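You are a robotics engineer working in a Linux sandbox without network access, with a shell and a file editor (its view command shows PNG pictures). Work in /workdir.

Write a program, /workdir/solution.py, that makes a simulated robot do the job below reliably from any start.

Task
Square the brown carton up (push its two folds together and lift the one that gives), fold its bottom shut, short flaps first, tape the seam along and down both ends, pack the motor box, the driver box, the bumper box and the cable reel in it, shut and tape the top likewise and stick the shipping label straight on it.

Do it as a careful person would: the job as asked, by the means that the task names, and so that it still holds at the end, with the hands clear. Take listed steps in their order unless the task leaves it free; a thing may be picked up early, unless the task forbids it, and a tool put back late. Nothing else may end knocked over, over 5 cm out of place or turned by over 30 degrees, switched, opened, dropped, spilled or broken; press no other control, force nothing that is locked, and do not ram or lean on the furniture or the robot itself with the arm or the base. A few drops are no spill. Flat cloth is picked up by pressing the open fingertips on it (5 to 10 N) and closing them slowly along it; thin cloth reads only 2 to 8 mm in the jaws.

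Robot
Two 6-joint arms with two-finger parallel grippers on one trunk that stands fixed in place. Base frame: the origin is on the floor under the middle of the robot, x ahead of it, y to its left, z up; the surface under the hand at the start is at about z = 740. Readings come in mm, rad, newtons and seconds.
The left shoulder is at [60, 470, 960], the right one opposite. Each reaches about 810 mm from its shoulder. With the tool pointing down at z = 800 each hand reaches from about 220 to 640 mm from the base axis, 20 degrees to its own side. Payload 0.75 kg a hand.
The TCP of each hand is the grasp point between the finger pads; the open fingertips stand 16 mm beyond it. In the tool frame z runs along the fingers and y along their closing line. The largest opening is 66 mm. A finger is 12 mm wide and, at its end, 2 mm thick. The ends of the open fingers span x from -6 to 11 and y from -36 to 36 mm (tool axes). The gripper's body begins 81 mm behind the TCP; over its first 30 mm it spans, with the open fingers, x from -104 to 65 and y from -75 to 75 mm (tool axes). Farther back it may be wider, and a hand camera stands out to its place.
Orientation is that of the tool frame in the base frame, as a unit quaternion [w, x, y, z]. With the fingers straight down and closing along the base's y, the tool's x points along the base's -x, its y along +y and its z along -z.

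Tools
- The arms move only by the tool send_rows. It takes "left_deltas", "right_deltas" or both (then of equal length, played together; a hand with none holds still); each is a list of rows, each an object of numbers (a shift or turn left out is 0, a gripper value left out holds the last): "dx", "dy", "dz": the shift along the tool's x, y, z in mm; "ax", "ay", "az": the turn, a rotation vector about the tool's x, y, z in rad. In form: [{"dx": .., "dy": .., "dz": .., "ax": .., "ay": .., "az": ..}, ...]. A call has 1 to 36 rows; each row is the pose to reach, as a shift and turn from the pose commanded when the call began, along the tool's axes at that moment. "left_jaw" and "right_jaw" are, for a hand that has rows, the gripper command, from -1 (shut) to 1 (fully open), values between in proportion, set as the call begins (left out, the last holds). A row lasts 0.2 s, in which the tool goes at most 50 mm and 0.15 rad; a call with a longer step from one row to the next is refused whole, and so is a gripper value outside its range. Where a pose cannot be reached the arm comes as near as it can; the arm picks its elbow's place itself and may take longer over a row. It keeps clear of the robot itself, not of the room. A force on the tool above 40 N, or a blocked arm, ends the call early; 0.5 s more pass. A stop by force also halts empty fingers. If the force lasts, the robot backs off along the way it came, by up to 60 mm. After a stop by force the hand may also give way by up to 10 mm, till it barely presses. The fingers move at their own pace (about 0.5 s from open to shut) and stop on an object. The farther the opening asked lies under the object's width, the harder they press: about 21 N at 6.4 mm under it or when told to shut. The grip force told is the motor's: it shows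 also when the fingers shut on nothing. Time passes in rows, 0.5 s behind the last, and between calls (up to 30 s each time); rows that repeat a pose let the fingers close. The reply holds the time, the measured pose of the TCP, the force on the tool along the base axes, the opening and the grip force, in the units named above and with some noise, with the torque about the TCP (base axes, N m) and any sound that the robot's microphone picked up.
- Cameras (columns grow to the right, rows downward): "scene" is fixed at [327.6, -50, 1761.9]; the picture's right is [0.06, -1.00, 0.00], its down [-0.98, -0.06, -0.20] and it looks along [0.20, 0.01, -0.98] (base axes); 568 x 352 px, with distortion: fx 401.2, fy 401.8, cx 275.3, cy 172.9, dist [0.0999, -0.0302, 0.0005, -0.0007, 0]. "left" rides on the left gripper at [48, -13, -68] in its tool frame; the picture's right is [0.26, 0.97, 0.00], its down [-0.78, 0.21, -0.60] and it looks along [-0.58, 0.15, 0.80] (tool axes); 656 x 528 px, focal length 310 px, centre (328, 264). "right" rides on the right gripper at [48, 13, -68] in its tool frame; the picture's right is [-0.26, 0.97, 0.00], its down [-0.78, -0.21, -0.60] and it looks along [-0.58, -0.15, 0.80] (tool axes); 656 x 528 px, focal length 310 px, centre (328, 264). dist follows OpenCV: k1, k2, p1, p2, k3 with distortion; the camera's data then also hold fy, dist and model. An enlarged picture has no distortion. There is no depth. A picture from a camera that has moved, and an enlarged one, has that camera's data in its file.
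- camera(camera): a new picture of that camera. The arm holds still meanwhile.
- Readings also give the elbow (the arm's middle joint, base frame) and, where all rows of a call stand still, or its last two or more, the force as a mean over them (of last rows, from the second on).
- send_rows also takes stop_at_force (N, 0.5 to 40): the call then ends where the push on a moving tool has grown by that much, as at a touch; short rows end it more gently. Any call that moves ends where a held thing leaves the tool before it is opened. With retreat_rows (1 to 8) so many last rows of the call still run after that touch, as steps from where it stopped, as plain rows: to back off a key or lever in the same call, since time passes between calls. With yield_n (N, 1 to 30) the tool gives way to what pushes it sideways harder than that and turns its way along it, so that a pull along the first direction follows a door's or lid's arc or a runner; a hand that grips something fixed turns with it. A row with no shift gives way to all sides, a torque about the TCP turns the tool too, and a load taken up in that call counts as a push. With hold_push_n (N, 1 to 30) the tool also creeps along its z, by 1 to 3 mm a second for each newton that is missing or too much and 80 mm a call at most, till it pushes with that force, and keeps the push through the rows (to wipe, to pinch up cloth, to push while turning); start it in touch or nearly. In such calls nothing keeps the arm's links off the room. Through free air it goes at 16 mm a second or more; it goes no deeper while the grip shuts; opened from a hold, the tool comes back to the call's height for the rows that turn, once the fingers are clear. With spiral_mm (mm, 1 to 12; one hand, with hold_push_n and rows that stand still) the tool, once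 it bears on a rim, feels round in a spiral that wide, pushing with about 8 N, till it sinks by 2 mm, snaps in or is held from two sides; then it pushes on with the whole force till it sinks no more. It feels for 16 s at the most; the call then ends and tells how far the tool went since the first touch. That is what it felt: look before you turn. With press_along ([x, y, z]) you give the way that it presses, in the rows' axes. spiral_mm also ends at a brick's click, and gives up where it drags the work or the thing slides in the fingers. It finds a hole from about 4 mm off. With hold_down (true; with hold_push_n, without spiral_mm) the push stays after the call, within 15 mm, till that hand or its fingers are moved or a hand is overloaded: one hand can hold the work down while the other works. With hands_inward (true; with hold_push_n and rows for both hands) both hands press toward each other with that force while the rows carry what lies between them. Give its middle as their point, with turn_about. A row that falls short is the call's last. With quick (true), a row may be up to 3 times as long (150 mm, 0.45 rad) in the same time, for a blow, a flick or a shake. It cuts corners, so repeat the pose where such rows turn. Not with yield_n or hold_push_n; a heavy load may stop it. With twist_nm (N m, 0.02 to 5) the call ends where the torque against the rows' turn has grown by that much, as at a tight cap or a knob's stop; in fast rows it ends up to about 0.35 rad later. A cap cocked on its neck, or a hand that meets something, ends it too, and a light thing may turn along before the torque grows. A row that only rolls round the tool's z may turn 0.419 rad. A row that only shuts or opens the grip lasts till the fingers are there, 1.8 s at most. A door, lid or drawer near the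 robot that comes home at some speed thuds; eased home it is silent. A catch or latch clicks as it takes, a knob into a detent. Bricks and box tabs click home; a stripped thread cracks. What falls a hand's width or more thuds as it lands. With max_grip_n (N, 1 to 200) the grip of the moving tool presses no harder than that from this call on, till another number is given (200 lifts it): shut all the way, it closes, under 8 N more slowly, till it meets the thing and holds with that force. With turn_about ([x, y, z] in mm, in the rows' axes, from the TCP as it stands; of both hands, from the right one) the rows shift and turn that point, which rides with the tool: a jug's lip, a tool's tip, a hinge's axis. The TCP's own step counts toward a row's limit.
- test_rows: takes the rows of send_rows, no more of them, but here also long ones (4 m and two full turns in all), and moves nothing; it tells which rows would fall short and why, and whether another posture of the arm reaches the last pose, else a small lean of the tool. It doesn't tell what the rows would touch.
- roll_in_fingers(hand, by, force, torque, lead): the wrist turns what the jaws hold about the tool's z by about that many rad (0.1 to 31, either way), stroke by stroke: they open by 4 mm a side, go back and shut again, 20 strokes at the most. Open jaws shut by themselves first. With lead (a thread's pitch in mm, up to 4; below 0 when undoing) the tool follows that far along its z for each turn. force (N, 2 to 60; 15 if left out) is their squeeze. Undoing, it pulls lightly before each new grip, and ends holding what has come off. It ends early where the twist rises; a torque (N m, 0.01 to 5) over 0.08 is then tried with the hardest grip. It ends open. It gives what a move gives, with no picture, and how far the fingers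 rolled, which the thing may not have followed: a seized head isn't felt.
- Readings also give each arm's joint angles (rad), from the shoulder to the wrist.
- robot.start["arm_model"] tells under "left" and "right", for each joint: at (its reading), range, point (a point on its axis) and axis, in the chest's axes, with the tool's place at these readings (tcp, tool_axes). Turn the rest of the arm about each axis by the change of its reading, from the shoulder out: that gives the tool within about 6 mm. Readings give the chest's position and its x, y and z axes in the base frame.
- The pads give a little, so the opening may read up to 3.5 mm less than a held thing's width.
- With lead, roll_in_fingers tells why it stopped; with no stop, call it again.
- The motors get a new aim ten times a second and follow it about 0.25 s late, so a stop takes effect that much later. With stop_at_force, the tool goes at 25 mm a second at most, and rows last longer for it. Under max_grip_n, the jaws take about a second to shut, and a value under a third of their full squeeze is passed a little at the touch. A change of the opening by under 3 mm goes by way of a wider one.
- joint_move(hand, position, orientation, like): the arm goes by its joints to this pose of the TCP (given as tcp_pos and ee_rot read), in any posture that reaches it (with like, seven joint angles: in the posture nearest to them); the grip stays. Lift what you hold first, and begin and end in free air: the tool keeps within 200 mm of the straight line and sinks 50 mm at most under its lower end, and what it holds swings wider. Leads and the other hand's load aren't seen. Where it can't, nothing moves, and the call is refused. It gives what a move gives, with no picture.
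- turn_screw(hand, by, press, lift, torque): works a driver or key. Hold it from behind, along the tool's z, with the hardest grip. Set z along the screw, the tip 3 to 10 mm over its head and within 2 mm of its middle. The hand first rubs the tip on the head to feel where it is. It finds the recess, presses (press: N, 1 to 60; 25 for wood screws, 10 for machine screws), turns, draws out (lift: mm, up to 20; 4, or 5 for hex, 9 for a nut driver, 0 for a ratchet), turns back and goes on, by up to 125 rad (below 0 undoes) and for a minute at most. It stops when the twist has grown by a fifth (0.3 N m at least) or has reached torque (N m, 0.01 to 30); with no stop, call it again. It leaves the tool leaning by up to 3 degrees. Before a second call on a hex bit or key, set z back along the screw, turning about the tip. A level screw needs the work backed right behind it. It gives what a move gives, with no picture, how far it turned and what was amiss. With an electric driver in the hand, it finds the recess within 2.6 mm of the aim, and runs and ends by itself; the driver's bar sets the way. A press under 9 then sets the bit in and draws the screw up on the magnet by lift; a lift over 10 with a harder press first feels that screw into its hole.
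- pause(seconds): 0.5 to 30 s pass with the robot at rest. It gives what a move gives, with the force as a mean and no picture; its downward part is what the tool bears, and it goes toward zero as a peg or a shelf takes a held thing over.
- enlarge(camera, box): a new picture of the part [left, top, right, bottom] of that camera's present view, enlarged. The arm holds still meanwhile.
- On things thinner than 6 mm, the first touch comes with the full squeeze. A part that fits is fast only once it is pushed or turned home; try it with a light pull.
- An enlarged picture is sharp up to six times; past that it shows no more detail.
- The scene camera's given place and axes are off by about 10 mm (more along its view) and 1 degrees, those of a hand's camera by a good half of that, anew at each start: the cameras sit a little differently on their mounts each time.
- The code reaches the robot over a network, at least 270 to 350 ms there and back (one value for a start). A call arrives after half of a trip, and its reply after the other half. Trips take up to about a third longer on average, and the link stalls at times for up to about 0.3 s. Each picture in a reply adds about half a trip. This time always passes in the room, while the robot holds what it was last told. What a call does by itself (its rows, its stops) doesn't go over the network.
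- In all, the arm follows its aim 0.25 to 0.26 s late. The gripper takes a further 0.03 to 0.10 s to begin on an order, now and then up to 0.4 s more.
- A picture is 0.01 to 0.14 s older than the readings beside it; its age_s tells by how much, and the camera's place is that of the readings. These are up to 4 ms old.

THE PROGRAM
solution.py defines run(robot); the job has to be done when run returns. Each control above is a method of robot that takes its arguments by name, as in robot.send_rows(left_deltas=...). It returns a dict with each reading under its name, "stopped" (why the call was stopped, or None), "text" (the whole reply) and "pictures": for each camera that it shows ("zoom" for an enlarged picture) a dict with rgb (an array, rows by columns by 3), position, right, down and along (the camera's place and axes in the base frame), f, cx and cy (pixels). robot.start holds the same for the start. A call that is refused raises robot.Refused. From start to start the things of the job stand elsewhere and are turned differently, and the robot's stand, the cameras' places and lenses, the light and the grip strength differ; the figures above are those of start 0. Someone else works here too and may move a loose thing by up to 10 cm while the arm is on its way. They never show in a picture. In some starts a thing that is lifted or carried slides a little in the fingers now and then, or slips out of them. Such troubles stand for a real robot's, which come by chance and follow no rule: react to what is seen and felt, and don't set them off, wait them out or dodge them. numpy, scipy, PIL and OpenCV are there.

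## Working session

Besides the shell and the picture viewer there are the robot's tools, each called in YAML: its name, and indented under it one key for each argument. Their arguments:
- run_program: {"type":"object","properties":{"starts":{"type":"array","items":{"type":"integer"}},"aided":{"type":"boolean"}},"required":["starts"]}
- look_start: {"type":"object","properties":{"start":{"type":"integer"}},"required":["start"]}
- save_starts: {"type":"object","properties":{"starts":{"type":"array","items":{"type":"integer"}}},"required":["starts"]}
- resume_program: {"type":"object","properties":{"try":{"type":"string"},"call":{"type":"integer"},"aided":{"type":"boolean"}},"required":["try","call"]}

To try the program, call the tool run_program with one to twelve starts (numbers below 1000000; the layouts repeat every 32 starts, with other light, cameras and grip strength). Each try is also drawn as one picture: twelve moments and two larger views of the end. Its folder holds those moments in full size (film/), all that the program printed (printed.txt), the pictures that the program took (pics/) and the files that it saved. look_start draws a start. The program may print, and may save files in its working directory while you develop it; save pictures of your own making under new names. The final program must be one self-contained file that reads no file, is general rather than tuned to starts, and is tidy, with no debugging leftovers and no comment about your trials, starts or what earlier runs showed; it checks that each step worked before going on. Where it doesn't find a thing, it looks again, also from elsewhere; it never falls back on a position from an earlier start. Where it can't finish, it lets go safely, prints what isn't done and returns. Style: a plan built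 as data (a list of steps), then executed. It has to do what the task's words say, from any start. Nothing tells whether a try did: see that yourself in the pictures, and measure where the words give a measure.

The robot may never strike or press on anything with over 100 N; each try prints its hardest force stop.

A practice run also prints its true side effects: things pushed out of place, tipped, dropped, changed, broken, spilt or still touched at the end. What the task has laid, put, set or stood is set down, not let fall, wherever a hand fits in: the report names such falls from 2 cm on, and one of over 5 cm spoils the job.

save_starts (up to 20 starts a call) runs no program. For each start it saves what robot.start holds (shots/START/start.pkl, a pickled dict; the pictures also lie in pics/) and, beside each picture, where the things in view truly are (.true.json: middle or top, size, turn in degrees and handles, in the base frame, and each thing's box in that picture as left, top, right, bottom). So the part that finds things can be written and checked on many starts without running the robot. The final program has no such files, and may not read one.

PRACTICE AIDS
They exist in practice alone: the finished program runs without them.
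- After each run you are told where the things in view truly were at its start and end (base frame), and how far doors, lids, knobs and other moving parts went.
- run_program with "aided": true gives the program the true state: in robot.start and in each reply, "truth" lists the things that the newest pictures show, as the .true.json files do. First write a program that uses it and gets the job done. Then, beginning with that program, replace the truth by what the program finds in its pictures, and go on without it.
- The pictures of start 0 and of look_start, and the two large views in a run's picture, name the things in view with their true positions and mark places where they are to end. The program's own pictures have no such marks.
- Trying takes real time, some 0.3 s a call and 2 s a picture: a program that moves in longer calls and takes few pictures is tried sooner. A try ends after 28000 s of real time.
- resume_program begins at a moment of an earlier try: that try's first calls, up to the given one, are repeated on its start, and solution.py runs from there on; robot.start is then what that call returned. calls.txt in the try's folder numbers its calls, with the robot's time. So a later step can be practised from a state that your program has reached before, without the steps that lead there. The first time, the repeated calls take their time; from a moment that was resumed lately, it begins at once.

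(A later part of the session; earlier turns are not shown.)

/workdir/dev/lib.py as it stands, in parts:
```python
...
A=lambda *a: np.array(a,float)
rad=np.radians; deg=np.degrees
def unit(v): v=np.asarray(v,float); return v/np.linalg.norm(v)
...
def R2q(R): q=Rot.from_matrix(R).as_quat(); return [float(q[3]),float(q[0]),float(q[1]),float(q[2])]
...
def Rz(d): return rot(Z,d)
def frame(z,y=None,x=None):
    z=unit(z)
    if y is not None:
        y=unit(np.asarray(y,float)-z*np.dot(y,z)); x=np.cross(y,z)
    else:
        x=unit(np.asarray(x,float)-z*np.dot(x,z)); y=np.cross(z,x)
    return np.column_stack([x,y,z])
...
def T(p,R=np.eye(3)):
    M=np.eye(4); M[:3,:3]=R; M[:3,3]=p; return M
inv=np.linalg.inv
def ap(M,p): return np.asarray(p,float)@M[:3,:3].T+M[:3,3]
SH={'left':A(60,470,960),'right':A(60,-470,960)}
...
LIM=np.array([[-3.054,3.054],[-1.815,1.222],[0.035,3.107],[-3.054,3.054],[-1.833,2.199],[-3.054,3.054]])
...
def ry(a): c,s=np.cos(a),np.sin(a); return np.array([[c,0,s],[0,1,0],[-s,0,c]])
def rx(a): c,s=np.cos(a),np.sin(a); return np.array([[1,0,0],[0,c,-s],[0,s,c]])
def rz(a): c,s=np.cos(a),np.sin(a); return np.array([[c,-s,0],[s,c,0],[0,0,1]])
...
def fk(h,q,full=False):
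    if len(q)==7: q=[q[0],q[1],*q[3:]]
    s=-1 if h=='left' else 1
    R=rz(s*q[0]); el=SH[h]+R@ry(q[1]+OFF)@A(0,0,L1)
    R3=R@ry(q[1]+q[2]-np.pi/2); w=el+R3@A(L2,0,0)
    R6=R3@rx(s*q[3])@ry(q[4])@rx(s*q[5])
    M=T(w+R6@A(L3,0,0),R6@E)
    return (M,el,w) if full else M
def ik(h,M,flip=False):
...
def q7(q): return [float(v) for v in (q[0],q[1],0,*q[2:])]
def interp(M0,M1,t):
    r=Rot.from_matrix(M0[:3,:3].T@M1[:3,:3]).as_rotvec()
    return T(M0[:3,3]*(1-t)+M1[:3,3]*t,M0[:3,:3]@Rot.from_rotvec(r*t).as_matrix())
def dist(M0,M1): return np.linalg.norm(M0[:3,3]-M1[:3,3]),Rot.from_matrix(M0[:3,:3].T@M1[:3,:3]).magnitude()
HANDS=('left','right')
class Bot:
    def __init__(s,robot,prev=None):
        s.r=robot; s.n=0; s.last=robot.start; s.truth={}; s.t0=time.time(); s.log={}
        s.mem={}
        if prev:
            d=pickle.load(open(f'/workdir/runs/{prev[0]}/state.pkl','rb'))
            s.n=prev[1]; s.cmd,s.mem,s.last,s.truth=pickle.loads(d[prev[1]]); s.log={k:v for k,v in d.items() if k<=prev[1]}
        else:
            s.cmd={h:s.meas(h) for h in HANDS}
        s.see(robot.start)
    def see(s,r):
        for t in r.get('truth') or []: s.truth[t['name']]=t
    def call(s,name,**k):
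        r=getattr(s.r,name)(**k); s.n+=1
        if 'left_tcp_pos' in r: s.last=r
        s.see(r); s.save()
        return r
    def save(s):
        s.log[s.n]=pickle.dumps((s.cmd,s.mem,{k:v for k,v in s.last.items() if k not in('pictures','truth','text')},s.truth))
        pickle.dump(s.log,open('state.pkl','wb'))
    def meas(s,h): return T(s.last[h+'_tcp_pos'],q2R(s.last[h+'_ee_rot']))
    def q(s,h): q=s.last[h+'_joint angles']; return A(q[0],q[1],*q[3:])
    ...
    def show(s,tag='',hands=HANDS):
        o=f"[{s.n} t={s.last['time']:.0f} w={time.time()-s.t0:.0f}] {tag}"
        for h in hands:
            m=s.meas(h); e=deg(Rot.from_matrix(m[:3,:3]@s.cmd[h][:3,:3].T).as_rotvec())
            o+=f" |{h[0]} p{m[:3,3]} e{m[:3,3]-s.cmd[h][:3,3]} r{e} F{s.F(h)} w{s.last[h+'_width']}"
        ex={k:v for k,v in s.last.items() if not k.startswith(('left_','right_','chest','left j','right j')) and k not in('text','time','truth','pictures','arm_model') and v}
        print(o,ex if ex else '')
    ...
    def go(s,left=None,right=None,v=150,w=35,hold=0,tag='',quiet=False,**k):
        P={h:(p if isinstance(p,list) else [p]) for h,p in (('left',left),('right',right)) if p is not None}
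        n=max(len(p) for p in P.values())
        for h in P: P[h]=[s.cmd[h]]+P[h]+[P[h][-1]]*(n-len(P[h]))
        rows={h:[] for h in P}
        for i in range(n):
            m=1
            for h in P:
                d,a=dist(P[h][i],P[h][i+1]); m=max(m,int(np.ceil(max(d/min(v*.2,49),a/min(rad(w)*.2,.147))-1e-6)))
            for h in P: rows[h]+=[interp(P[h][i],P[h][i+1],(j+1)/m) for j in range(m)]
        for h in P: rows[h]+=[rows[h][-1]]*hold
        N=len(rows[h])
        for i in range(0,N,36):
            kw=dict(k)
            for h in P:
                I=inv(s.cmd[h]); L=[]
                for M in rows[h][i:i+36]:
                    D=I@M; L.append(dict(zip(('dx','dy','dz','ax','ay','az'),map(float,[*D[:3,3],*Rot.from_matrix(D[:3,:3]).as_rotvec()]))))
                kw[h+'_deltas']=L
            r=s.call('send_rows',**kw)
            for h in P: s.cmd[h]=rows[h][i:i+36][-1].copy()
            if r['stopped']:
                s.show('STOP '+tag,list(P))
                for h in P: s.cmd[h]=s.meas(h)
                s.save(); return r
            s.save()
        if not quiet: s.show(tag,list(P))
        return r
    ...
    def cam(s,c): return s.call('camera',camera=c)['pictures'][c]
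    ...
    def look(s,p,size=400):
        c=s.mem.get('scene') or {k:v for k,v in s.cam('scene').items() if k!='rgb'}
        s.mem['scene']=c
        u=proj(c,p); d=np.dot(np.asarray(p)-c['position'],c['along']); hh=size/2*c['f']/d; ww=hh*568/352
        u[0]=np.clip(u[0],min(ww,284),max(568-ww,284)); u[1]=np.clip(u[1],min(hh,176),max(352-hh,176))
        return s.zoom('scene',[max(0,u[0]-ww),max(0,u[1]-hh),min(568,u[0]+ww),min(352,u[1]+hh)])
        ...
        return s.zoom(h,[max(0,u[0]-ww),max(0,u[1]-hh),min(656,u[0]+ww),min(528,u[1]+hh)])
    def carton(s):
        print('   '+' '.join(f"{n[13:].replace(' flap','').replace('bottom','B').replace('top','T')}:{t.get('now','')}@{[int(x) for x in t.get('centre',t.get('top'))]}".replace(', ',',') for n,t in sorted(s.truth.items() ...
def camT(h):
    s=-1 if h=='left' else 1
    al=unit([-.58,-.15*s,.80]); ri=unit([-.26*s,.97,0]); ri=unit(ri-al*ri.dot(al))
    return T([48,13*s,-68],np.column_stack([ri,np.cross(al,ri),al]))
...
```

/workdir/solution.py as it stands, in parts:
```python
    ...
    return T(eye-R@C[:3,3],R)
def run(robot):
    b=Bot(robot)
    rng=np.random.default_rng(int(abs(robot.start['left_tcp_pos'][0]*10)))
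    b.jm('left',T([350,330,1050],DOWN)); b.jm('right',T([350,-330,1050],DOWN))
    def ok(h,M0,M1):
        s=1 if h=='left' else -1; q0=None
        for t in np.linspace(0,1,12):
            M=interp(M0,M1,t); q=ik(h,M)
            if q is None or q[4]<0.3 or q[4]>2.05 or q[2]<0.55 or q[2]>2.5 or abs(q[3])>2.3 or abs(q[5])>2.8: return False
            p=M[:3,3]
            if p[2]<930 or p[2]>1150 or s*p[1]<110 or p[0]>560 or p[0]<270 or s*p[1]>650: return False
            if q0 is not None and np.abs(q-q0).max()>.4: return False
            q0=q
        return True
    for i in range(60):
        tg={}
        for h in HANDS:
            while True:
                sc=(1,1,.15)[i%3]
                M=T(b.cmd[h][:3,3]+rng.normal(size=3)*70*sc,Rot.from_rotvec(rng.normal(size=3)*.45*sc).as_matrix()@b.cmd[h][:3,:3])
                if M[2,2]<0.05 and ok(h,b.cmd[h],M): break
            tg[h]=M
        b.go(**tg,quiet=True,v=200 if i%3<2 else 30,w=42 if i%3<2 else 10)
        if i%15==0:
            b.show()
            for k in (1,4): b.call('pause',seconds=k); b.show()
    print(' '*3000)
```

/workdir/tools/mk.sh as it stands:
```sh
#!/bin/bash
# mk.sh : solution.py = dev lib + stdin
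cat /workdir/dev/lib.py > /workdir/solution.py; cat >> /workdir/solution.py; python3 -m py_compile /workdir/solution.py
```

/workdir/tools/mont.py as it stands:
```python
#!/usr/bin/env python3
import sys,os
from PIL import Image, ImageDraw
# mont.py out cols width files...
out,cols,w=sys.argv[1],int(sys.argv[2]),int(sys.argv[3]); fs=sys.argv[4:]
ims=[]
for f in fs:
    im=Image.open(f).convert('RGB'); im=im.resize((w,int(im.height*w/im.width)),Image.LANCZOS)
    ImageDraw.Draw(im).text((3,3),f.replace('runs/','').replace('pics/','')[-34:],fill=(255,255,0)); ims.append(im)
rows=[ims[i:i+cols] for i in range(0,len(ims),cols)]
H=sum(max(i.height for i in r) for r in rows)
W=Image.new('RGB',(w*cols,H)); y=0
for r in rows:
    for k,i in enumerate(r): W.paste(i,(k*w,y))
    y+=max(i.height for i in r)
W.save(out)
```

run_program:
  starts: [0,4,13]
  aided: true

```text
start 0: the program ran to its end; ended at 149 s after 70 calls; force stops 0; side effects: none; picture: runs/006_start0/film.png
truly, at the start (base frame, mm): motor box middle [410.0, 20.0, 759.0], turned -157.0 degrees; brown carton inside top [489.0, -190.0, 818.0], turned -88.0 degrees; driver box middle [425.0, 108.0, 751.0], turned 159.0 degrees; bumper box middle [428.0, 198.0, 756.0], turned 180.0 degrees; cable reel middle [541.0, 239.0, 757.0], turned 179.0 degrees; shipping label middle [655.0, 112.0, 815.0], turned -118.0 degrees; brown carton left bottom flap middle [447.0, -156.0, 748.0], turned to 0.0 degrees (shut 90.0, open 0.0); brown carton front bottom flap middle [445.0, -191.0, 742.0], turned to 0.0 degrees (shut 90.0, open 0.0); brown carton left wall middle [530.0, -154.0, 748.0], turned to 2.0 degrees (shut 90.0, open 0.0); brown carton back bottom flap middle [449.0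, -341.0, 751.0], turned to 0.0 degrees (shut 90.0, open 0.0); brown carton back wall middle [535.0, -339.0, 751.0], turned to 178.0 degrees (shut 90.0, open 0.0); brown carton left top flap middle [612.0, -151.0, 748.0], turned to 0.0 degrees (shut 90.0, open 0.0); brown carton front top flap middle [617.0, -186.0, 742.0], turned to 0.0 degrees (shut 90.0, open 0.0); brown carton back top flap middle [622.0, -336.0, 751.0], turned to 0.0 degrees (shut 90.0, open 0.0); label feeder middle [678.0, 100.0, 777.0], turned -118.0 degrees; red tape gun middle [527.0, -537.0, 769.0], turned -3.0 degrees
truly, at the end (base frame, mm): motor box middle [410.0, 20.0, 759.0], turned -157.0 degrees; brown carton inside top [489.0, -190.0, 818.0], turned -88.0 degrees; driver box middle [425.0, 108.0, 751.0], turned 159.0 degrees; bumper box middle [428.0, 198.0, 756.0], turned 180.0 degrees; cable reel middle [541.0, 239.0, 757.0], turned 179.0 degrees; shipping label middle [655.0, 112.0, 815.0], turned -118.0 degrees; red tape gun middle [527.0, -537.0, 769.0], turned -3.0 degrees; brown carton right bottom flap middle [454.0, -376.0, 744.0], turned to -0.0 degrees (shut 90.0, open 0.0); brown carton right wall middle [536.0, -374.0, 744.0], turned to 2.0 degrees (shut 90.0, open 0.0); brown carton back bottom flap middle [449.0, -341.0, 751.0], turned to 0.0 degrees (shut 90.0, open 0.0); brown carton back wall middle [535.0, -339.0, 751.0], turned to 178.0 degrees (shut 90.0, open 0.0); brown carton right top flap middle [619.0, -371.0, 744.0], turned to -0.0 degrees (shut 90.0, open 0.0); brown carton back top flap middle [622.0, -336.0, 751.0], turned to 0.0 degrees (shut 90.0, open 0.0); brown carton front bottom flap middle [445.0, -191.0, 742.0], turned to 0.0 degrees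 (shut 90.0, open 0.0)
truly, parts that move: brown carton left bottom flap turns from 90 (shut) to 0 (open) degrees: 0 at the start, 0 to 0 on the way, 0 at the end; brown carton front bottom flap turns from 90 (shut) to 0 (open) degrees: 0 at the start, 0 to 0 on the way, 0 at the end; brown carton left wall turns from 90 (shut) to 0 (open) degrees: 2 at the start, 2 to 2 on the way, 2 at the end; brown carton back bottom flap turns from 90 (shut) to 0 (open) degrees: 0 at the start, 0 to 0 on the way, 0 at the end; brown carton back wall turns from 90 (shut) to 0 (open) degrees: 178 at the start, 178 to 178 on the way, 178 at the end; brown carton left top flap turns from 90 (shut) to 0 (open) degrees: 0 at the start, 0 to 0 on the way, 0 at the end; brown carton front top flap turns from 90 (shut) to 0 (open) degrees: 0 at the start, 0 to 0 on the way, 0 at the end; brown carton back top flap turns from 90 (shut) to 0 (open) degrees: 0 at the start, 0 to 0 on the way, 0 at the end

start 4: the program ran to its end; ended at 149 s after 70 calls; force stops 0; side effects: none; picture: runs/006_start4/film.png
truly, at the start (base frame, mm): motor box middle [534.0, 266.0, 759.0], turned 73.0 degrees; brown carton inside top [478.0, -125.0, 818.0], turned -90.0 degrees; driver box middle [648.0, 217.0, 751.0], turned -110.0 degrees; bumper box middle [522.0, 163.0, 756.0], turned 138.0 degrees; cable reel middle [453.0, 265.0, 757.0], turned 107.0 degrees; shipping label middle [650.0, 100.0, 815.0], turned -90.0 degrees; brown carton left bottom flap middle [438.0, -90.0, 748.0], turned to 0.0 degrees (shut 90.0, open 0.0); brown carton front bottom flap middle [434.0, -125.0, 742.0], turned to 0.0 degrees (shut 90.0, open 0.0); brown carton back bottom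 flap middle [434.0, -275.0, 751.0], turned to 0.0 degrees (shut 90.0, open 0.0); brown carton left wall middle [520.0, -90.0, 748.0], turned to 2.0 degrees (shut 90.0, open 0.0); brown carton back wall middle [520.0, -275.0, 751.0], turned to 178.0 degrees (shut 90.0, open 0.0)
truly, at the end (base frame, mm): brown carton inside top [478.0, -125.0, 818.0], turned -90.0 degrees; driver box middle [648.0, 217.0, 751.0], turned -110.0 degrees; bumper box middle [522.0, 163.0, 756.0], turned 138.0 degrees; cable reel middle [453.0, 265.0, 757.0], turned 107.0 degrees; shipping label middle [650.0, 100.0, 815.0], turned -90.0 degrees; brown carton back wall middle [520.0, -275.0, 751.0], turned to 178.0 degrees (shut 90.0, open 0.0); brown carton back bottom flap middle [434.0, -275.0, 751.0], turned to 0.0 degrees (shut 90.0, open 0.0); brown carton back top flap middle [606.0, -275.0, 751.0], turned to 0.0 degrees (shut 90.0, open 0.0); brown carton front bottom flap middle [434.0, -125.0, 742.0], turned to 0.0 degrees (shut 90.0, open 0.0); brown carton left wall middle [520.0, -90.0, 748.0], turned to 2.0 degrees (shut 90.0, open 0.0); brown carton left bottom flap middle [438.0, -90.0, 748.0], turned to 0.0 degrees (shut 90.0, open 0.0); brown carton front top flap middle [606.0, -125.0, 742.0], turned to 0.0 degrees (shut 90.0, open 0.0); brown carton left top flap middle [602.0, -90.0, 748.0], turned to 0.0 degrees (shut 90.0, open 0.0); red tape gun middle [554.0, -513.0, 769.0], turned 5.0 degrees; leaflet middle [869.0, -220.0, 873.0], turned -90.0 degrees; label feeder middle [676.0, 100.0, 777.0], turned -90.0 degrees
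truly, parts that move: brown carton left bottom flap turns from 90 (shut) to 0 (open) degrees: 0 at the start, 0 to 0 on the way, 0 at the end; brown carton front bottom flap turns from 90 (shut) to 0 (open) degrees: 0 at the start, 0 to 0 on the way, 0 at the end; brown carton back bottom flap turns from 90 (shut) to 0 (open) degrees: 0 at the start, 0 to 0 on the way, 0 at the end; brown carton left wall turns from 90 (shut) to 0 (open) degrees: 2 at the start, 2 to 2 on the way, 2 at the end; brown carton back wall turns from 90 (shut) to 0 (open) degrees: 178 at the start, 178 to 178 on the way, 178 at the end; brown carton back top flap turns from 90 (shut) to 0 (open) degrees: 0 at the start, 0 to 0 on the way, 0 at the end; brown carton front top flap turns from 90 (shut) to 0 (open) degrees: 0 at the start, 0 to 0 on the way, 0 at the end; brown carton left top flap turns from 90 (shut) to 0 (open) degrees: 0 at the start, 0 to 0 on the way, 0 at the end

start 13: the program ran to its end; ended at 149 s after 70 calls; force stops 0; side effects: none; picture: runs/006_start13/film.png
truly, at the start (base frame, mm): brown carton middle [469.0, -71.0, 742.0], turned -79.0 degrees; motor box middle [412.0, 168.0, 759.0], turned -177.0 degrees; brown carton inside top [428.0, -78.0, 818.0], turned -79.0 degrees; driver box middle [528.0, 319.0, 751.0], turned 66.0 degrees; bumper box middle [531.0, 220.0, 756.0], turned -152.0 degrees; cable reel middle [529.0, 114.0, 757.0], turned 119.0 degrees; shipping label middle [683.0, 199.0, 815.0], turned -113.0 degrees; brown carton left bottom flap middle [382.0, -51.0, 748.0], turned to 0.0 degrees (shut 90.0, open 0.0); brown carton front bottom flap middle [384.0, -87.0, 742.0], turned to 0.0 degrees (shut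 90.0, open 0.0); brown carton left wall middle [463.0, -36.0, 748.0], turned to 2.0 degrees (shut 90.0, open 0.0); brown carton back bottom flap middle [412.0, -234.0, 751.0], turned to 0.0 degrees (shut 90.0, open 0.0); brown carton back wall middle [497.0, -218.0, 751.0], turned to 178.0 degrees (shut 90.0, open 0.0); brown carton left top flap middle [544.0, -21.0, 748.0], turned to 0.0 degrees (shut 90.0, open 0.0); brown carton front top flap middle [554.0, -55.0, 742.0], turned to 0.0 degrees (shut 90.0, open 0.0); brown carton back top flap middle [582.0, -202.0, 751.0], turned to 0.0 degrees (shut 90.0, open 0.0); label feeder middle [707.0, 189.0, 777.0], turned -113.0 degrees
truly, at the end (base frame, mm): brown carton middle [469.0, -71.0, 742.0], turned -79.0 degrees; motor box middle [412.0, 168.0, 759.0], turned -177.0 degrees; brown carton inside top [428.0, -78.0, 818.0], turned -79.0 degrees; driver box middle [528.0, 319.0, 751.0], turned 66.0 degrees; bumper box middle [531.0, 220.0, 756.0], turned -152.0 degrees; cable reel middle [529.0, 114.0, 757.0], turned 119.0 degrees; shipping label middle [683.0, 199.0, 815.0], turned -113.0 degrees; label feeder middle [707.0, 189.0, 777.0], turned -113.0 degrees; brown carton back bottom flap middle [412.0, -234.0, 751.0], turned to 0.0 degrees (shut 90.0, open 0.0); brown carton left top flap middle [544.0, -21.0, 748.0], turned to 0.0 degrees (shut 90.0, open 0.0); brown carton back wall middle [497.0, -218.0, 751.0], turned to 178.0 degrees (shut 90.0, open 0.0); brown carton left wall middle [463.0, -36.0, 748.0], turned to 2.0 degrees (shut 90.0, open 0.0); brown carton front bottom flap middle [384.0, -87.0, 742.0], turned to 0.0 degrees (shut 90.0, open 0.0); brown carton front top flap middle [554.0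, -55.0, 742.0], turned to 0.0 degrees (shut 90.0, open 0.0); brown carton left bottom flap middle [382.0, -51.0, 748.0], turned to 0.0 degrees (shut 90.0, open 0.0); brown carton back top flap middle [582.0, -202.0, 751.0], turned to 0.0 degrees (shut 90.0, open 0.0)
truly, parts that move: brown carton left bottom flap turns from 90 (shut) to 0 (open) degrees: 0 at the start, 0 to 0 on the way, 0 at the end; brown carton front bottom flap turns from 90 (shut) to 0 (open) degrees: 0 at the start, 0 to 0 on the way, 0 at the end; brown carton left wall turns from 90 (shut) to 0 (open) degrees: 2 at the start, 2 to 2 on the way, 2 at the end; brown carton back bottom flap turns from 90 (shut) to 0 (open) degrees: 0 at the start, 0 to 0 on the way, 0 at the end; brown carton back wall turns from 90 (shut) to 0 (open) degrees: 178 at the start, 178 to 178 on the way, 178 at the end; brown carton left top flap turns from 90 (shut) to 0 (open) degrees: 0 at the start, 0 to 0 on the way, 0 at the end; brown carton front top flap turns from 90 (shut) to 0 (open) degrees: 0 at the start, 0 to 0 on the way, 0 at the end; brown carton back top flap turns from 90 (shut) to 0 (open) degrees: 0 at the start, 0 to 0 on the way, 0 at the end
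```

```bash
cd /workdir; ls runs; cut -c1-220 runs/006*/printed.txt | head -14
```

```text
003_start0
004_start0
005_start0
006_start0
006_start13
006_start4
[1 t=1 w=1] jm  |l p[ 352.   328.3 1043.8] e[ 2.  -1.7 -6.2] r[0.6 1.1 0. ] F[ 4.4 -2.4  2.2] w65.9 
[2 t=3 w=2] jm  |r p[ 351.4 -328.2 1043.4] e[ 1.4  1.8 -6.6] r[-0.3  1.  -0.2] F[4.2 2.6 2.1] w65.9 
[3 t=5 w=4]  |l p[ 286.7  400.1 1065.4] e[ 1.8 -1.4 -2.6] r[-0.2  0.1  0.8] F[ 2.2 -1.8  1.5] w65.9 |r p[ 407.7 -281.  1051.6] e[ 0.1 -2.8 -4. ] r[-0.6  0.5  0.2] F[ 1.2 -0.9  2.1] w65.9 
[4 t=7 w=5]  |l p[ 286.3  401.  1065.2] e[ 1.4 -0.5 -2.8] r[0.  0.2 0.8] F[ 2.4 -1.3  0.9] w65.9 |r p[ 408.  -280.7 1051.4] e[ 0.4 -2.5 -4.2] r[-0.5  0.4  0.1] F[ 0.9 -0.1  2.2] w65.9 
[5 t=12 w=9]  |l p[ 285.8  401.2 1064.9] e[ 0.9 -0.3 -3.1] r[0.1 0.2 0.6] F[ 0.9 -1.1  0.9] w65.9 |r p[ 407.7 -280.3 1050.5] e[ 0.1 -2.1 -5.1] r[-0.4  0.5  0.1] F[ 0.5 -1.6  1.6] w65.9 
[20 t=41 w=37]  |l p[ 427.8  167.1 1101.3] e[-1.3 -1.3 -5.1] r[ 1.1  0.3 -0.2] F[ 0.7 -1.7  2.9] w65.9 |r p[ 276.6 -289.5  941.1] e[ 0.7 -2.3 -6.3] r[-1.1  1.2 -0.3] F[5.1 2.2 0. ] w65.9 
[21 t=43 w=38]  |l p[ 427.9  166.7 1100.9] e[-1.2 -1.7 -5.5] r[ 0.7  0.4 -0.2] F[ 0.5 -1.6  2.1] w65.9 |r p[ 276.1 -289.4  941. ] e[ 0.2 -2.2 -6.4] r[-1.   1.2 -0.3] F[ 4.4  2.4 -0.3] w65.9 
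[22 t=48 w=43]  |l p[ 427.4  167.2 1099.8] e[-1.7 -1.2 -6.6] r[ 0.8  0.5 -0.2] F[-0.2  0.5  2. ] w65.9 |r p[ 275.8 -289.2  940.9] e[-0.1 -2.  -6.5] r[-1.   1.2 -0.3] F[ 4.2  1.4 -0.1] w65.9 
[37 t=77 w=68]  |l p[ 289.9  269.6 1079.3] e[ 1.3 -1.5 -5.9] r[ 1.  1. -0.] F[ 1.4 -4.3  0.5] w65.9 |r p[ 513.7 -421.4  954.2] e[ -1.3   2.7 -14.7] r[-0.3  2.1  0.2] F[ 5.2  3.2 -2.9] w65.9 
[38 t=79 w=69]  |l p[ 289.7  270.1 1079.4] e[ 1.1 -1.  -5.8] r[1.  1.  0.2] F[ 1.6 -4.2 -0.5] w65.9 |r p[ 514.1 -421.9  954.7] e[ -0.9   2.2 -14.2] r[-0.4  1.9  0.4] F[ 4.5  3.2 -2.7] w65.9 
[39 t=84 w=72]  |l p[ 289.5  270.2 1079.2] e[ 0.9 -0.9 -6. ] r[1.2 1.  0.2] F[ 0.8 -3.9  0.1] w65.9 |r p[ 513.8 -422.2  955.1] e[ -1.2   1.9 -13.8] r[-0.4  2.   0.2] F[ 4.3  3.  -1.4] w65.9 
[54 t=114 w=97]  |l p[ 346.8  298.9 1022.7] e[ -3.1   1.7 -12. ] r[ 1.6  1.1 -0.6] F[ 0.3  0.7 -3.7] w65.9 |r p[ 486.9 -644.  1091.4] e[ 1.   2.1 -5.3] r[0.4 0.8 0.5] F[0.5 0.3 2.7] w65.9 
[55 t=115 w=99]  |l p[ 346.7  299.4 1023.2] e[ -3.2   2.2 -11.5] r[ 1.5  1.1 -0.4] F[-0.1  0.1 -3.2] w65.9 |r p[ 486.9 -644.1 1091.2] e[ 1.   2.  -5.5] r[0.3 0.8 0.5] F[0.7 0.9 2.7] w65.9 
[56 t=120 w=103]  |l p[ 347.   298.9 1024.5] e[ -2.9   1.7 -10.2] r[ 1.3  1.  -0.2] F[ 0.7 -0.5 -2.1] w65.9 |r p[ 486.5 -644.3 1090.5] e[ 0.6  1.8 -6.2] r[0.3 0.9 0.5] F[0.2 0.4 2. ] w65.9 
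```

```bash
cd /workdir && cat > dev/fitservo.py <<'EOF'
import sys; sys.path.insert(0,'/workdir/dev')
from lib import *
from scipy.optimize import least_squares
np.set_printoptions(precision=2)
def axes(h,q):
    s=-1 if h=='left' else 1
    R=rz(s*q[0]); R3=R@ry(q[1]+q[2]-np.pi/2); R4=R3@rx(s*q[3]); M,el,w=fk(h,q,True)
    return np.array([s*Z,R[:,1],R[:,1],s*R3[:,0],R4[:,1],s*M[:3,2]]),np.array([SH[h],SH[h],el,w,w,w]),M
for st in (0,4,13):
    d=pickle.load(open(f'runs/006_start{st}/state.pkl','rb'))
    S=[pickle.loads(d[k]) for k in sorted(d)]
    for h in HANDS:
        QC=[];QM=[];DQ=[];G=[];TAU=[]
        for a,b in zip(S[1:],S[2:]):
            if dist(a[0][h],b[0][h])[0]<1e-6: continue
            qc=ik(h,b[0][h]); q=b[2][h+'_joint angles']; q=A(q[0],q[1],*q[3:])
            qa=a[2][h+'_joint angles']; qa=A(qa[0],qa[1],*qa[3:])
            QC.append(qc);QM.append(q);DQ.append((qc-ik(h,interp(a[0][h],b[0][h],.7)))/.3)
            ax,pt,M=axes(h,q)
            g=lambda v,j: np.cross(v,-Z)@ax[j]
            G.append([[g(unit(pt[2]-pt[1]),j)*(j==1),g(unit(pt[3]-pt[2]),j)*(j in(1,2)),g(M[:3,2],j),g(M[:3,0],j)] for j in range(6)])
            F=np.array(b[2][h+'_ft_force']); Tq=np.array(b[2][h+'_ft_torque'])
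            TAU.append([(np.cross(M[:3,3]-pt[j],F)/1000+Tq)@ax[j] for j in range(6)])
        QC,QM,DQ,G,TAU=map(np.array,(QC,QM,DQ,G,TAU)); e=(QM-QC)*1000
        print(st,h)
        for j in range(6):
            m=np.abs(DQ[:,j])>0.06
            Am=np.column_stack([G[:,j],-np.sign(DQ[:,j])])
            c=np.linalg.lstsq(Am[m],e[m,j],rcond=None)[0]
            A2=np.column_stack([G[:,j],TAU[:,j]]); c2=np.linalg.lstsq(A2,e[:,j],rcond=None)[0]
            print('  j',j,c,'res %.2f'%(Am[m]@c-e[m,j]).std(),'| with tau',c2,'res %.2f'%(A2@c2-e[:,j]).std())
EOF
python3 dev/fitservo.py
```

```text
0 left
  j 0 [0.   0.   0.   0.   5.21] res 1.79 | with tau [0.  0.  0.  0.  1.1] res 5.26
  j 1 [13.07 10.37  4.23 -1.2   9.97] res 2.97 | with tau [ 9.14  9.09  6.05 -2.76  5.69] res 7.89
  j 2 [ 0.   11.27  0.19  2.22 11.02] res 3.34 | with tau [ 0.    8.3   3.59 -0.03  6.93] res 4.59
  j 3 [ 0.   -0.    9.22 -3.42  5.95] res 4.19 | with tau [ 0.    0.   10.09 -3.86 -9.72] res 5.49
  j 4 [ 0.    0.    5.42 -2.21  4.6 ] res 3.26 | with tau [ 0.    0.    7.24 -2.17 -2.42] res 4.70
  j 5 [0.   0.   0.   0.32 6.71] res 3.71 | with tau [ 0.    0.    0.    1.04 91.77] res 4.50
0 right
  j 0 [0.   0.   0.   0.   4.39] res 2.13 | with tau [0.   0.   0.   0.   3.02] res 4.60
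  j 1 [15.89 11.37  1.79 -0.81 11.06] res 3.25 | with tau [ 4.68 12.49  4.16 -0.2   8.59] res 9.05
  j 2 [0.   9.18 2.77 1.47 9.77] res 3.03 | with tau [0.   9.42 0.97 1.73 6.64] res 4.57
  j 3 [0.   0.   5.39 0.11 5.56] res 4.24 | with tau [ 0.    0.    8.66 -2.46 -4.77] res 5.58
  j 4 [ 0.    0.    6.49 -0.56  4.23] res 3.71 | with tau [ 0.    0.   10.92 -2.22 -2.82] res 4.40
  j 5 [ 0.    0.   -0.   -1.95  7.95] res 4.22 | with tau [ 0.    0.    0.    0.23 91.33] res 5.47
4 left
  j 0 [0.   0.   0.   0.   4.01] res 2.30 | with tau [0.   0.   0.   0.   0.14] res 4.60
  j 1 [ 8.87 14.45  0.47  0.74 12.  ] res 4.17 | with tau [15.45 10.84  8.51  4.42 10.67] res 9.40
  j 2 [ 0.    7.48 -0.85 -0.32 12.41] res 5.13 | with tau [ 0.    8.35 -3.77  1.41  7.67] res 6.10
  j 3 [ 0.    0.    9.83 -1.36  5.11] res 2.67 | with tau [ 0.    0.   11.72  0.04 -2.61] res 5.10
  j 4 [ 0.   -0.    6.55 -0.48  4.96] res 3.69 | with tau [ 0.    0.    7.91 -0.71 -2.42] res 4.64
  j 5 [ 0.   -0.    0.   -1.95  6.72] res 3.91 | with tau [ 0.   -0.    0.   -2.54 81.66] res 4.31
4 right
  j 0 [0.   0.   0.   0.   5.16] res 3.14 | with tau [0.   0.   0.   0.   3.86] res 5.58
  j 1 [15.11 10.13  3.32 -1.72  8.52] res 3.56 | with tau [ 2.41 10.42  2.39 -1.84  5.59] res 7.66
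  j 2 [ 0.    9.5  -1.09  0.86  9.49] res 4.25 | with tau [ 0.    7.43 -0.25 -0.66  5.63] res 5.39
  j 3 [ 0.    0.    8.7  -0.03  4.73] res 2.46 | with tau [ 0.   -0.   13.6  -0.38 -1.51] res 4.41
  j 4 [ 0.   -0.    5.54 -0.91  3.78] res 3.08 | with tau [ 0.    0.    7.29 -0.44 -0.95] res 4.13
  j 5 [0.   0.   0.   0.67 8.33] res 2.99 | with tau [ 0.    0.    0.    1.72 92.96] res 4.44
13 left
  j 0 [0.   0.   0.   0.   3.89] res 1.53 | with tau [0.   0.   0.   0.   0.48] res 4.16
  j 1 [16.26 10.37  3.59  0.19 11.69] res 4.08 | with tau [ 2.02 12.84  3.77  2.21 10.73] res 8.55
  j 2 [ 0.    9.34  0.32  2.3  11.7 ] res 4.90 | with tau [0.   9.69 1.3  1.1  9.21] res 5.24
  j 3 [0.   0.   8.49 3.31 6.81] res 4.03 | with tau [ 0.   -0.    9.76 -1.6  -9.4 ] res 6.13
  j 4 [ 0.    0.    7.05 -4.56  4.48] res 3.23 | with tau [ 0.   -0.    6.79 -4.29 -2.68] res 4.24
  j 5 [ 0.   -0.    0.   -1.89  8.66] res 3.97 | with tau [  0.    -0.     0.    -0.81 110.25] res 5.18
13 right
  j 0 [0.   0.   0.   0.   4.41] res 3.26 | with tau [0.   0.   0.   0.   1.94] res 4.94
  j 1 [15.54 10.35  6.75 -0.27  9.  ] res 2.53 | with tau [15.79  8.77 14.56 -0.29  4.43] res 8.81
  j 2 [ 0.    6.27 -0.19 -1.2   9.76] res 2.72 | with tau [ 0.    7.69 -1.67  0.81  5.86] res 3.98
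  j 3 [ 0.    0.   11.78 -0.22  6.62] res 4.54 | with tau [ 0.    0.   14.59  1.18 -8.06] res 6.72
  j 4 [ 0.    0.    4.38 -1.46  4.76] res 3.14 | with tau [ 0.   -0.    6.66 -0.95 -1.82] res 4.88
  j 5 [ 0.   -0.   -0.   -3.2   7.82] res 4.92 | with tau [ 0.    0.   -0.   -5.19 86.76] res 6.27
```

```bash
cd /workdir && python3 - <<'EOF'
s=open('dev/lib.py').read()
s=s.replace("HANDS=('left','right')\n","""HANDS=('left','right')
def axes(h,q):
    s=-1 if h=='left' else 1
    R=rz(s*q[0]); R3=R@ry(q[1]+q[2]-np.pi/2); R4=R3@rx(s*q[3]); M,el,w=fk(h,q,True)
    return np.array([s*Z,R[:,1],R[:,1],s*R3[:,0],R4[:,1],s*M[:3,2]]),np.array([SH[h],SH[h],el,w,w,w]),M
FRIC=A(4.5,10,10,5.5,4.5,7.5)/1000
def sag(h,q):
    ax,pt,M=axes(h,q); g=lambda v,j: np.cross(v,-Z)@ax[j]
    u,f,t=unit(pt[2]-pt[1]),unit(pt[3]-pt[2]),M[:3,2]-.2*M[:3,0]
    return A(0,15*g(u,1)+10.7*g(f,1)+3.3*g(t,1),8.6*g(f,2)+1*g(t,2),9*g(t,3),6*g(t,4),0)/1000
def iknear(h,M,q0):
    c=[q for q in (ik(h,M),ik(h,M,True)) if q is not None]
    return min(c,key=lambda q:np.abs(q-q0).sum()) if c else None
""")
s=s.replace("s.cmd,s.mem,s.last,s.truth=pickle","s.cmd,s.mem,s.last,s.truth,s.sent,s.dir,s.qd=pickle")
s=s.replace("            s.cmd={h:s.meas(h) for h in HANDS}\n","            s.cmd={h:s.meas(h) for h in HANDS}; s.sent=dict(s.cmd); s.dir={h:np.zeros(6) for h in HANDS}; s.qd={h:s.q(h) for h in HANDS}\n")
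s=s.replace("if k not in('pictures','truth','text')},s.truth))","if k not in('pictures','truth','text')},s.truth,s.sent,s.dir,s.qd))")
i=s.index("    def jm("); j=s.index("    def go(")
s=s[:i]+"""    def comp(s,h,M):
        q=iknear(h,M,s.qd[h])
        if q is None: print('UNREACHABLE',h,M[:3,3]); return M
        if (q<LIM[:,0]).any() or (q>LIM[:,1]).any() or np.abs(q-s.qd[h]).max()>.6: print('LIMIT/JUMP',h,q,s.qd[h])
        s.dir[h]=np.clip(s.dir[h]+(q-s.qd[h])/.004,-1,1); s.qd[h]=q
        return fk(h,q-sag(h,q)+FRIC*s.dir[h])
    def jm(s,h,M,flip=False,tag=''):
        q=ik(h,M,flip); s.dir[h]=np.clip((q-s.q(h))/.02,-1,1); s.qd[h]=q; S=s.comp(h,M)
        r=s.call('joint_move',hand=h,position=[float(v) for v in S[:3,3]],orientation=R2q(S[:3,:3]),like=q7(q))
        s.cmd[h]=M.copy(); s.sent[h]=S; s.save(); s.show('jm '+tag,[h]); return r
"""+s[j:]
s=s.replace("I=inv(s.cmd[h]); L=[]","I=inv(s.sent[h]); L=[]").replace("D=I@M; L.append","s.sent[h]=s.comp(h,M); D=I@s.sent[h]; L.append")
s=s.replace("for h in P: s.cmd[h]=s.meas(h)\n","for h in P: s.cmd[h]=s.meas(h); s.qd[h]=s.q(h); s.sent[h]=s.meas(h)\n")
s+="""
def run(robot):
    try: main(robot)
    except Exception:
        import traceback; print(traceback.format_exc()[-700:]); return
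    print(' '*3000)
"""
open('dev/lib.py','w').write(s)
EOF
cat > tools/last.sh <<'EOF'
#!/bin/bash
# last.sh cols width [sed range] : print the log of the newest run and make a montage of its pictures
cd /workdir; R=$(ls -d runs/* | tail -1); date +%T; echo $R; grep -v '^ *$' $R/printed.txt | cut -c1-${W:-260}
F=$(ls $R/pics/*.png | grep -v '/000_' | sed -n "${3:-1,99p}"); [ -n "$F" ] && tools/mont.py v/a.png ${1:-4} ${2:-400} $F
EOF
chmod +x tools/last.sh
python3 - <<'EOF'
s=open('/workdir/dev/lib.py').read()
i=s.index("    def carton("); j=s.index("def camT")
s=s[:i]+"""    def carton(s,pos=False):
        o='   '
        for n,t in sorted(s.fresh.items()):
            if not n.startswith('brown'): continue
            k=''.join(w[0] for w in n[13:].replace(' flap','').replace('bottom','B').replace('top','T').split())
            o+=f" {k}:"+(f"{t['now']:.0f}" if 'now' in t else f"y{t.get('yaw')}t{t.get('tilt')}")
            if pos or 'now' not in t: o+=str([int(x) for x in t.get('centre',t.get('top'))]).replace(' ','')
        print(o)
"""+s[j:]
s=s.replace("        for t in r.get('truth') or []: s.truth[t['name']]=t","        s.fresh={t['name']:t for t in r.get('truth') or []}; s.truth.update(s.fresh)")
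open('/workdir/dev/lib.py','w').write(s)
EOF
tools/mk.sh <<'EOF'
def main(robot):
    b=Bot(robot)
    C=T([531,-188.5,740],Rz(1.9))   # front wall centre
    RL=C[:3,:3]@frame([0.45,-0.62,-0.65],y=X)
    RR=C[:3,:3]@frame([0,0.25,-1],y=-X)
    b.jm('left',T(ap(C,[-10,140,100]),RL))
    b.jm('right',T(ap(C,[-35,-283,120]),RR))
    b.go(left=T(ap(C,[-10,140,19]),RL),right=T(ap(C,[-35,-283,21]),RR),left_jaw=-1,right_jaw=-1,v=80)
    for d in (8,16,22):
        b.go(left=T(ap(C,[-10,140-d,16]),RL),right=T(ap(C,[-35,-283+d,20]),RR),tag=f'd{d}')
    b.cam('right');b.look(ap(C,[0,-75,0]),330); b.carton()
    for a in (5,10,20,35,50,70,90):
        b.go(right=T(ap(C,[-35,-108-150*np.cos(rad(a)),20+120*np.sin(rad(a))]),RR),v=40,tag=f'a{a}')
        b.look(ap(C,[0,-75,0]),400); b.carton()
    b.go(right=T(ap(C,[-35,-260,140]),RR),v=60,hold=2,tag=f'back')
    b.look(ap(C,[0,-75,0]),400); b.carton()
EOF
```

```text
(no output)
```

run_program:
  starts: [0]
  aided: true

```text
start 0: the program ran to its end; ended at 32 s after 25 calls; force stops 0; side effects: none; picture: runs/007_start0/film.png
truly, at the start (base frame, mm): motor box middle [410.0, 20.0, 759.0], turned -157.0 degrees; brown carton inside top [489.0, -190.0, 818.0], turned -88.0 degrees; driver box middle [425.0, 108.0, 751.0], turned 159.0 degrees; bumper box middle [428.0, 198.0, 756.0], turned 180.0 degrees; cable reel middle [541.0, 239.0, 757.0], turned 179.0 degrees; shipping label middle [655.0, 112.0, 815.0], turned -118.0 degrees; brown carton left bottom flap middle [447.0, -156.0, 748.0], turned to 0.0 degrees (shut 90.0, open 0.0); brown carton front bottom flap middle [445.0, -191.0, 742.0], turned to 0.0 degrees (shut 90.0, open 0.0); brown carton left wall middle [530.0, -154.0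, 748.0], turned to 2.0 degrees (shut 90.0, open 0.0); brown carton back bottom flap middle [449.0, -341.0, 751.0], turned to 0.0 degrees (shut 90.0, open 0.0); brown carton back wall middle [535.0, -339.0, 751.0], turned to 178.0 degrees (shut 90.0, open 0.0); brown carton left top flap middle [612.0, -151.0, 748.0], turned to 0.0 degrees (shut 90.0, open 0.0); brown carton front top flap middle [617.0, -186.0, 742.0], turned to 0.0 degrees (shut 90.0, open 0.0); brown carton back top flap middle [622.0, -336.0, 751.0], turned to 0.0 degrees (shut 90.0, open 0.0); label feeder middle [678.0, 100.0, 777.0], turned -118.0 degrees; red tape gun middle [527.0, -537.0, 769.0], turned -3.0 degrees
truly, at the end (base frame, mm): brown carton middle [533.0, -183.0, 742.0], turned -89.0 degrees; motor box middle [410.0, 20.0, 759.0], turned -157.0 degrees; brown carton inside top [490.0, -184.0, 818.0], turned -89.0 degrees; driver box middle [425.0, 108.0, 751.0], turned 159.0 degrees; bumper box middle [428.0, 198.0, 756.0], turned 180.0 degrees; cable reel middle [541.0, 239.0, 757.0], turned 179.0 degrees; shipping label middle [655.0, 112.0, 815.0], turned -118.0 degrees; brown carton left wall middle [532.0, -148.0, 748.0], turned to 2.0 degrees (shut 90.0, open 0.0); brown carton left bottom flap middle [450.0, -149.0, 748.0], turned to 0.0 degrees (shut 90.0, open 0.0); brown carton left top flap middle [615.0, -147.0, 748.0], turned to 0.0 degrees (shut 90.0, open 0.0); brown carton front bottom flap middle [446.0, -184.0, 742.0], turned to 0.0 degrees (shut 90.0, open 0.0); red tape gun middle [531.0, -540.0, 769.0], turned -4.0 degrees; brown carton front top flap middle [619.0, -182.0, 742.0], turned to 0.0 degrees (shut 90.0, open 0.0); brown carton right wall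 middle [535.0, -368.0, 744.0], turned to 2.0 degrees (shut 90.0, open 0.0); brown carton right bottom flap middle [453.0, -369.0, 744.0], turned to -0.0 degrees (shut 90.0, open 0.0); brown carton back wall middle [534.0, -333.0, 751.0], turned to 178.0 degrees (shut 90.0, open 0.0)
truly, parts that move: brown carton left bottom flap turns from 90 (shut) to 0 (open) degrees: 0 at the start, 0 to 0 on the way, 0 at the end; brown carton front bottom flap turns from 90 (shut) to 0 (open) degrees: 0 at the start, 0 to 0 on the way, 0 at the end; brown carton left wall turns from 90 (shut) to 0 (open) degrees: 2 at the start, 2 to 2 on the way, 2 at the end; brown carton back bottom flap turns from 90 (shut) to 0 (open) degrees: 0 at the start, 0 to 0 on the way, 0 at the end; brown carton back wall turns from 90 (shut) to 0 (open) degrees: 178 at the start, 178 to 178 on the way, 178 at the end; brown carton left top flap turns from 90 (shut) to 0 (open) degrees: 0 at the start, 0 to 0 on the way, 0 at the end; brown carton front top flap turns from 90 (shut) to 0 (open) degrees: 0 at the start, 0 to 0 on the way, 0 at the end; brown carton back top flap turns from 90 (shut) to 0 (open) degrees: 0 at the start, 0 to 0 on the way, 0 at the end
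```

```bash
/workdir/tools/last.sh 4 400
```

```text
13:36:19
runs/007_start0
[1 t=2 w=2] jm  |l p[517.  -48.3 844.2] e[0.6 0.6 4.2] r[-0.4 -0.1  0.2] F[-7.1  6.2  2.6] w65.9 
[2 t=5 w=4] jm  |r p[ 504.8 -472.1  859.7] e[-0.6  0.4 -0.3] r[ 0.3 -0.  -0.2] F[0.9 0.2 2.8] w65.9 
[3 t=7 w=6]  |l p[517.5 -47.8 763.2] e[1.1 1.1 4.2] r[-0.3 -0.4 -0. ] F[-6.2  3.7  4.1] w0.0 |r p[ 505.1 -471.6  764. ] e[-0.3  0.9  3. ] r[ 0.3  0.  -0.2] F[-1.7  0.2  6.9] w0.0 
[4 t=9 w=7] d8 |l p[516.7 -57.  760.1] e[ 0.1 -0.1  4.1] r[-0.2 -0.   0. ] F[-6.9  6.   3.3] w0.0 |r p[ 504.4 -462.7  759.7] e[-0.7  1.8 -0.3] r[ 0.3 -0.  -0.4] F[ 0.8 -0.9  2.4] w0.0 
[5 t=10 w=8] d16 |l p[516.4 -65.5 760. ] e[-0.5 -0.6  4. ] r[-0.2 -0.   0. ] F[-6.4  8.   3.2] w0.0 |r p[ 504.  -456.1  759.5] e[-0.9  0.4 -0.5] r[ 0.3  0.2 -0.5] F[ 1.7 -0.9  0.1] w0.0 
[6 t=11 w=10] d22 |l p[517.3 -70.5 759.3] e[0.2 0.4 3.3] r[-0.3 -0.   0.1] F[-8.   7.5  3.4] w0.0 |r p[ 503.9 -451.2  759.3] e[-0.8 -0.7 -0.7] r[ 0.3  0.3 -0.6] F[ 2.  -1.6 -1.5] w0.0 
    :y-89.0t0[532,-186,742] bB:0 bw:178 i:y-89.0tNone[490,-187,819] lB:0 lT:0 lw:2 rB:-0 rT:-0 rw:2
[10 t=13 w=15] a5 |r p[ 501.4 -447.   768.3] e[-3.2 -0.1 -2.2] r[-0.1  0.4 -0.1] F[ 6.1 -0.2 -3.2] w0.0 
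    :y-89.0t0[533,-183,742] bB:0 bw:178 i:y-89.0tNone[490,-184,818] lB:0 lT:0 lw:2 rB:-0 rT:-0 rw:2
[12 t=15 w=17] a10 |r p[ 500.8 -445.8  778.8] e[-3.7 -0.6 -2. ] r[-0.1  0.6 -0.1] F[ 5.6 -0.8 -3.8] w0.0 
    :y-89.0t0[533,-183,742] bB:0 bw:178 i:y-89.0tNone[490,-184,818] lB:0 lT:0 lw:2 rB:-0 rT:-0 rw:2
[14 t=17 w=20] a20 |r p[ 499.3 -438.9  797.2] e[-5.  -0.4 -3.8] r[ 0.   1.3 -0.2] F[-0.5 -0.5 -3. ] w0.0 
    :y-89.0t0[533,-183,742] bB:0 bw:178 i:y-89.0tNone[490,-184,818] lB:0 lT:0 lw:2 rB:-0 rT:-0 rw:2
[16 t=19 w=22] a35 |r p[ 503.5 -421.   827.7] e[-0.2 -0.6 -1.1] r[-0.2  0.5 -0.2] F[-0.4  0.  -3.7] w0.0 
    :y-89.0t0[533,-183,742] bB:0 bw:178 fB:0 i:y-89.0tNone[490,-184,818] lB:0 lT:0 lw:2 rB:-0 rw:2
[18 t=22 w=25] a50 |r p[ 502.4 -393.8  851.3] e[-0.4  0.2 -0.6] r[-0.2  0.4 -0.1] F[-0.3 -0.2 -3.4] w0.0 
    :y-89.0t0[533,-183,742] bB:0 bw:178 fB:0 fT:0 i:y-89.0tNone[490,-184,818] lB:0 lT:0 lw:2 rB:-0 rw:2
[20 t=24 w=28] a70 |r p[ 501.1 -349.1  872.3] e[-0.2 -0.2 -0.5] r[-0.4  0.3 -0.1] F[-0.6  0.  -3.9] w0.0 
    :y-89.0t0[533,-183,742] bB:0 bw:178 fB:0 fT:0 i:y-89.0tNone[490,-184,818] lB:0 lT:0 lw:2 rB:-0 rw:2
[22 t=27 w=31] a90 |r p[ 499.  -297.6  880.6] e[-0.6  0.   0.6] r[-0.1 -0.1 -0. ] F[-6.1 -1.1 -0.2] w0.0 
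    :y-89.0t0[533,-183,742] bB:0 bw:178 fB:0 fT:0 i:y-89.0tNone[490,-184,818] lB:0 lT:0 lw:2 rB:-0 rw:2
[24 t=32 w=35] back |r p[ 504.8 -450.   881.8] e[ 0.2 -0.5  1.8] r[-0.2 -0.1  0.3] F[-5.9  0.8 -0.6] w0.0 
    :y-89.0t0[533,-183,742] bw:178 fB:0 fT:0 i:y-89.0tNone[490,-184,818] lB:0 lT:0 lw:2 rB:-0 rw:2
```

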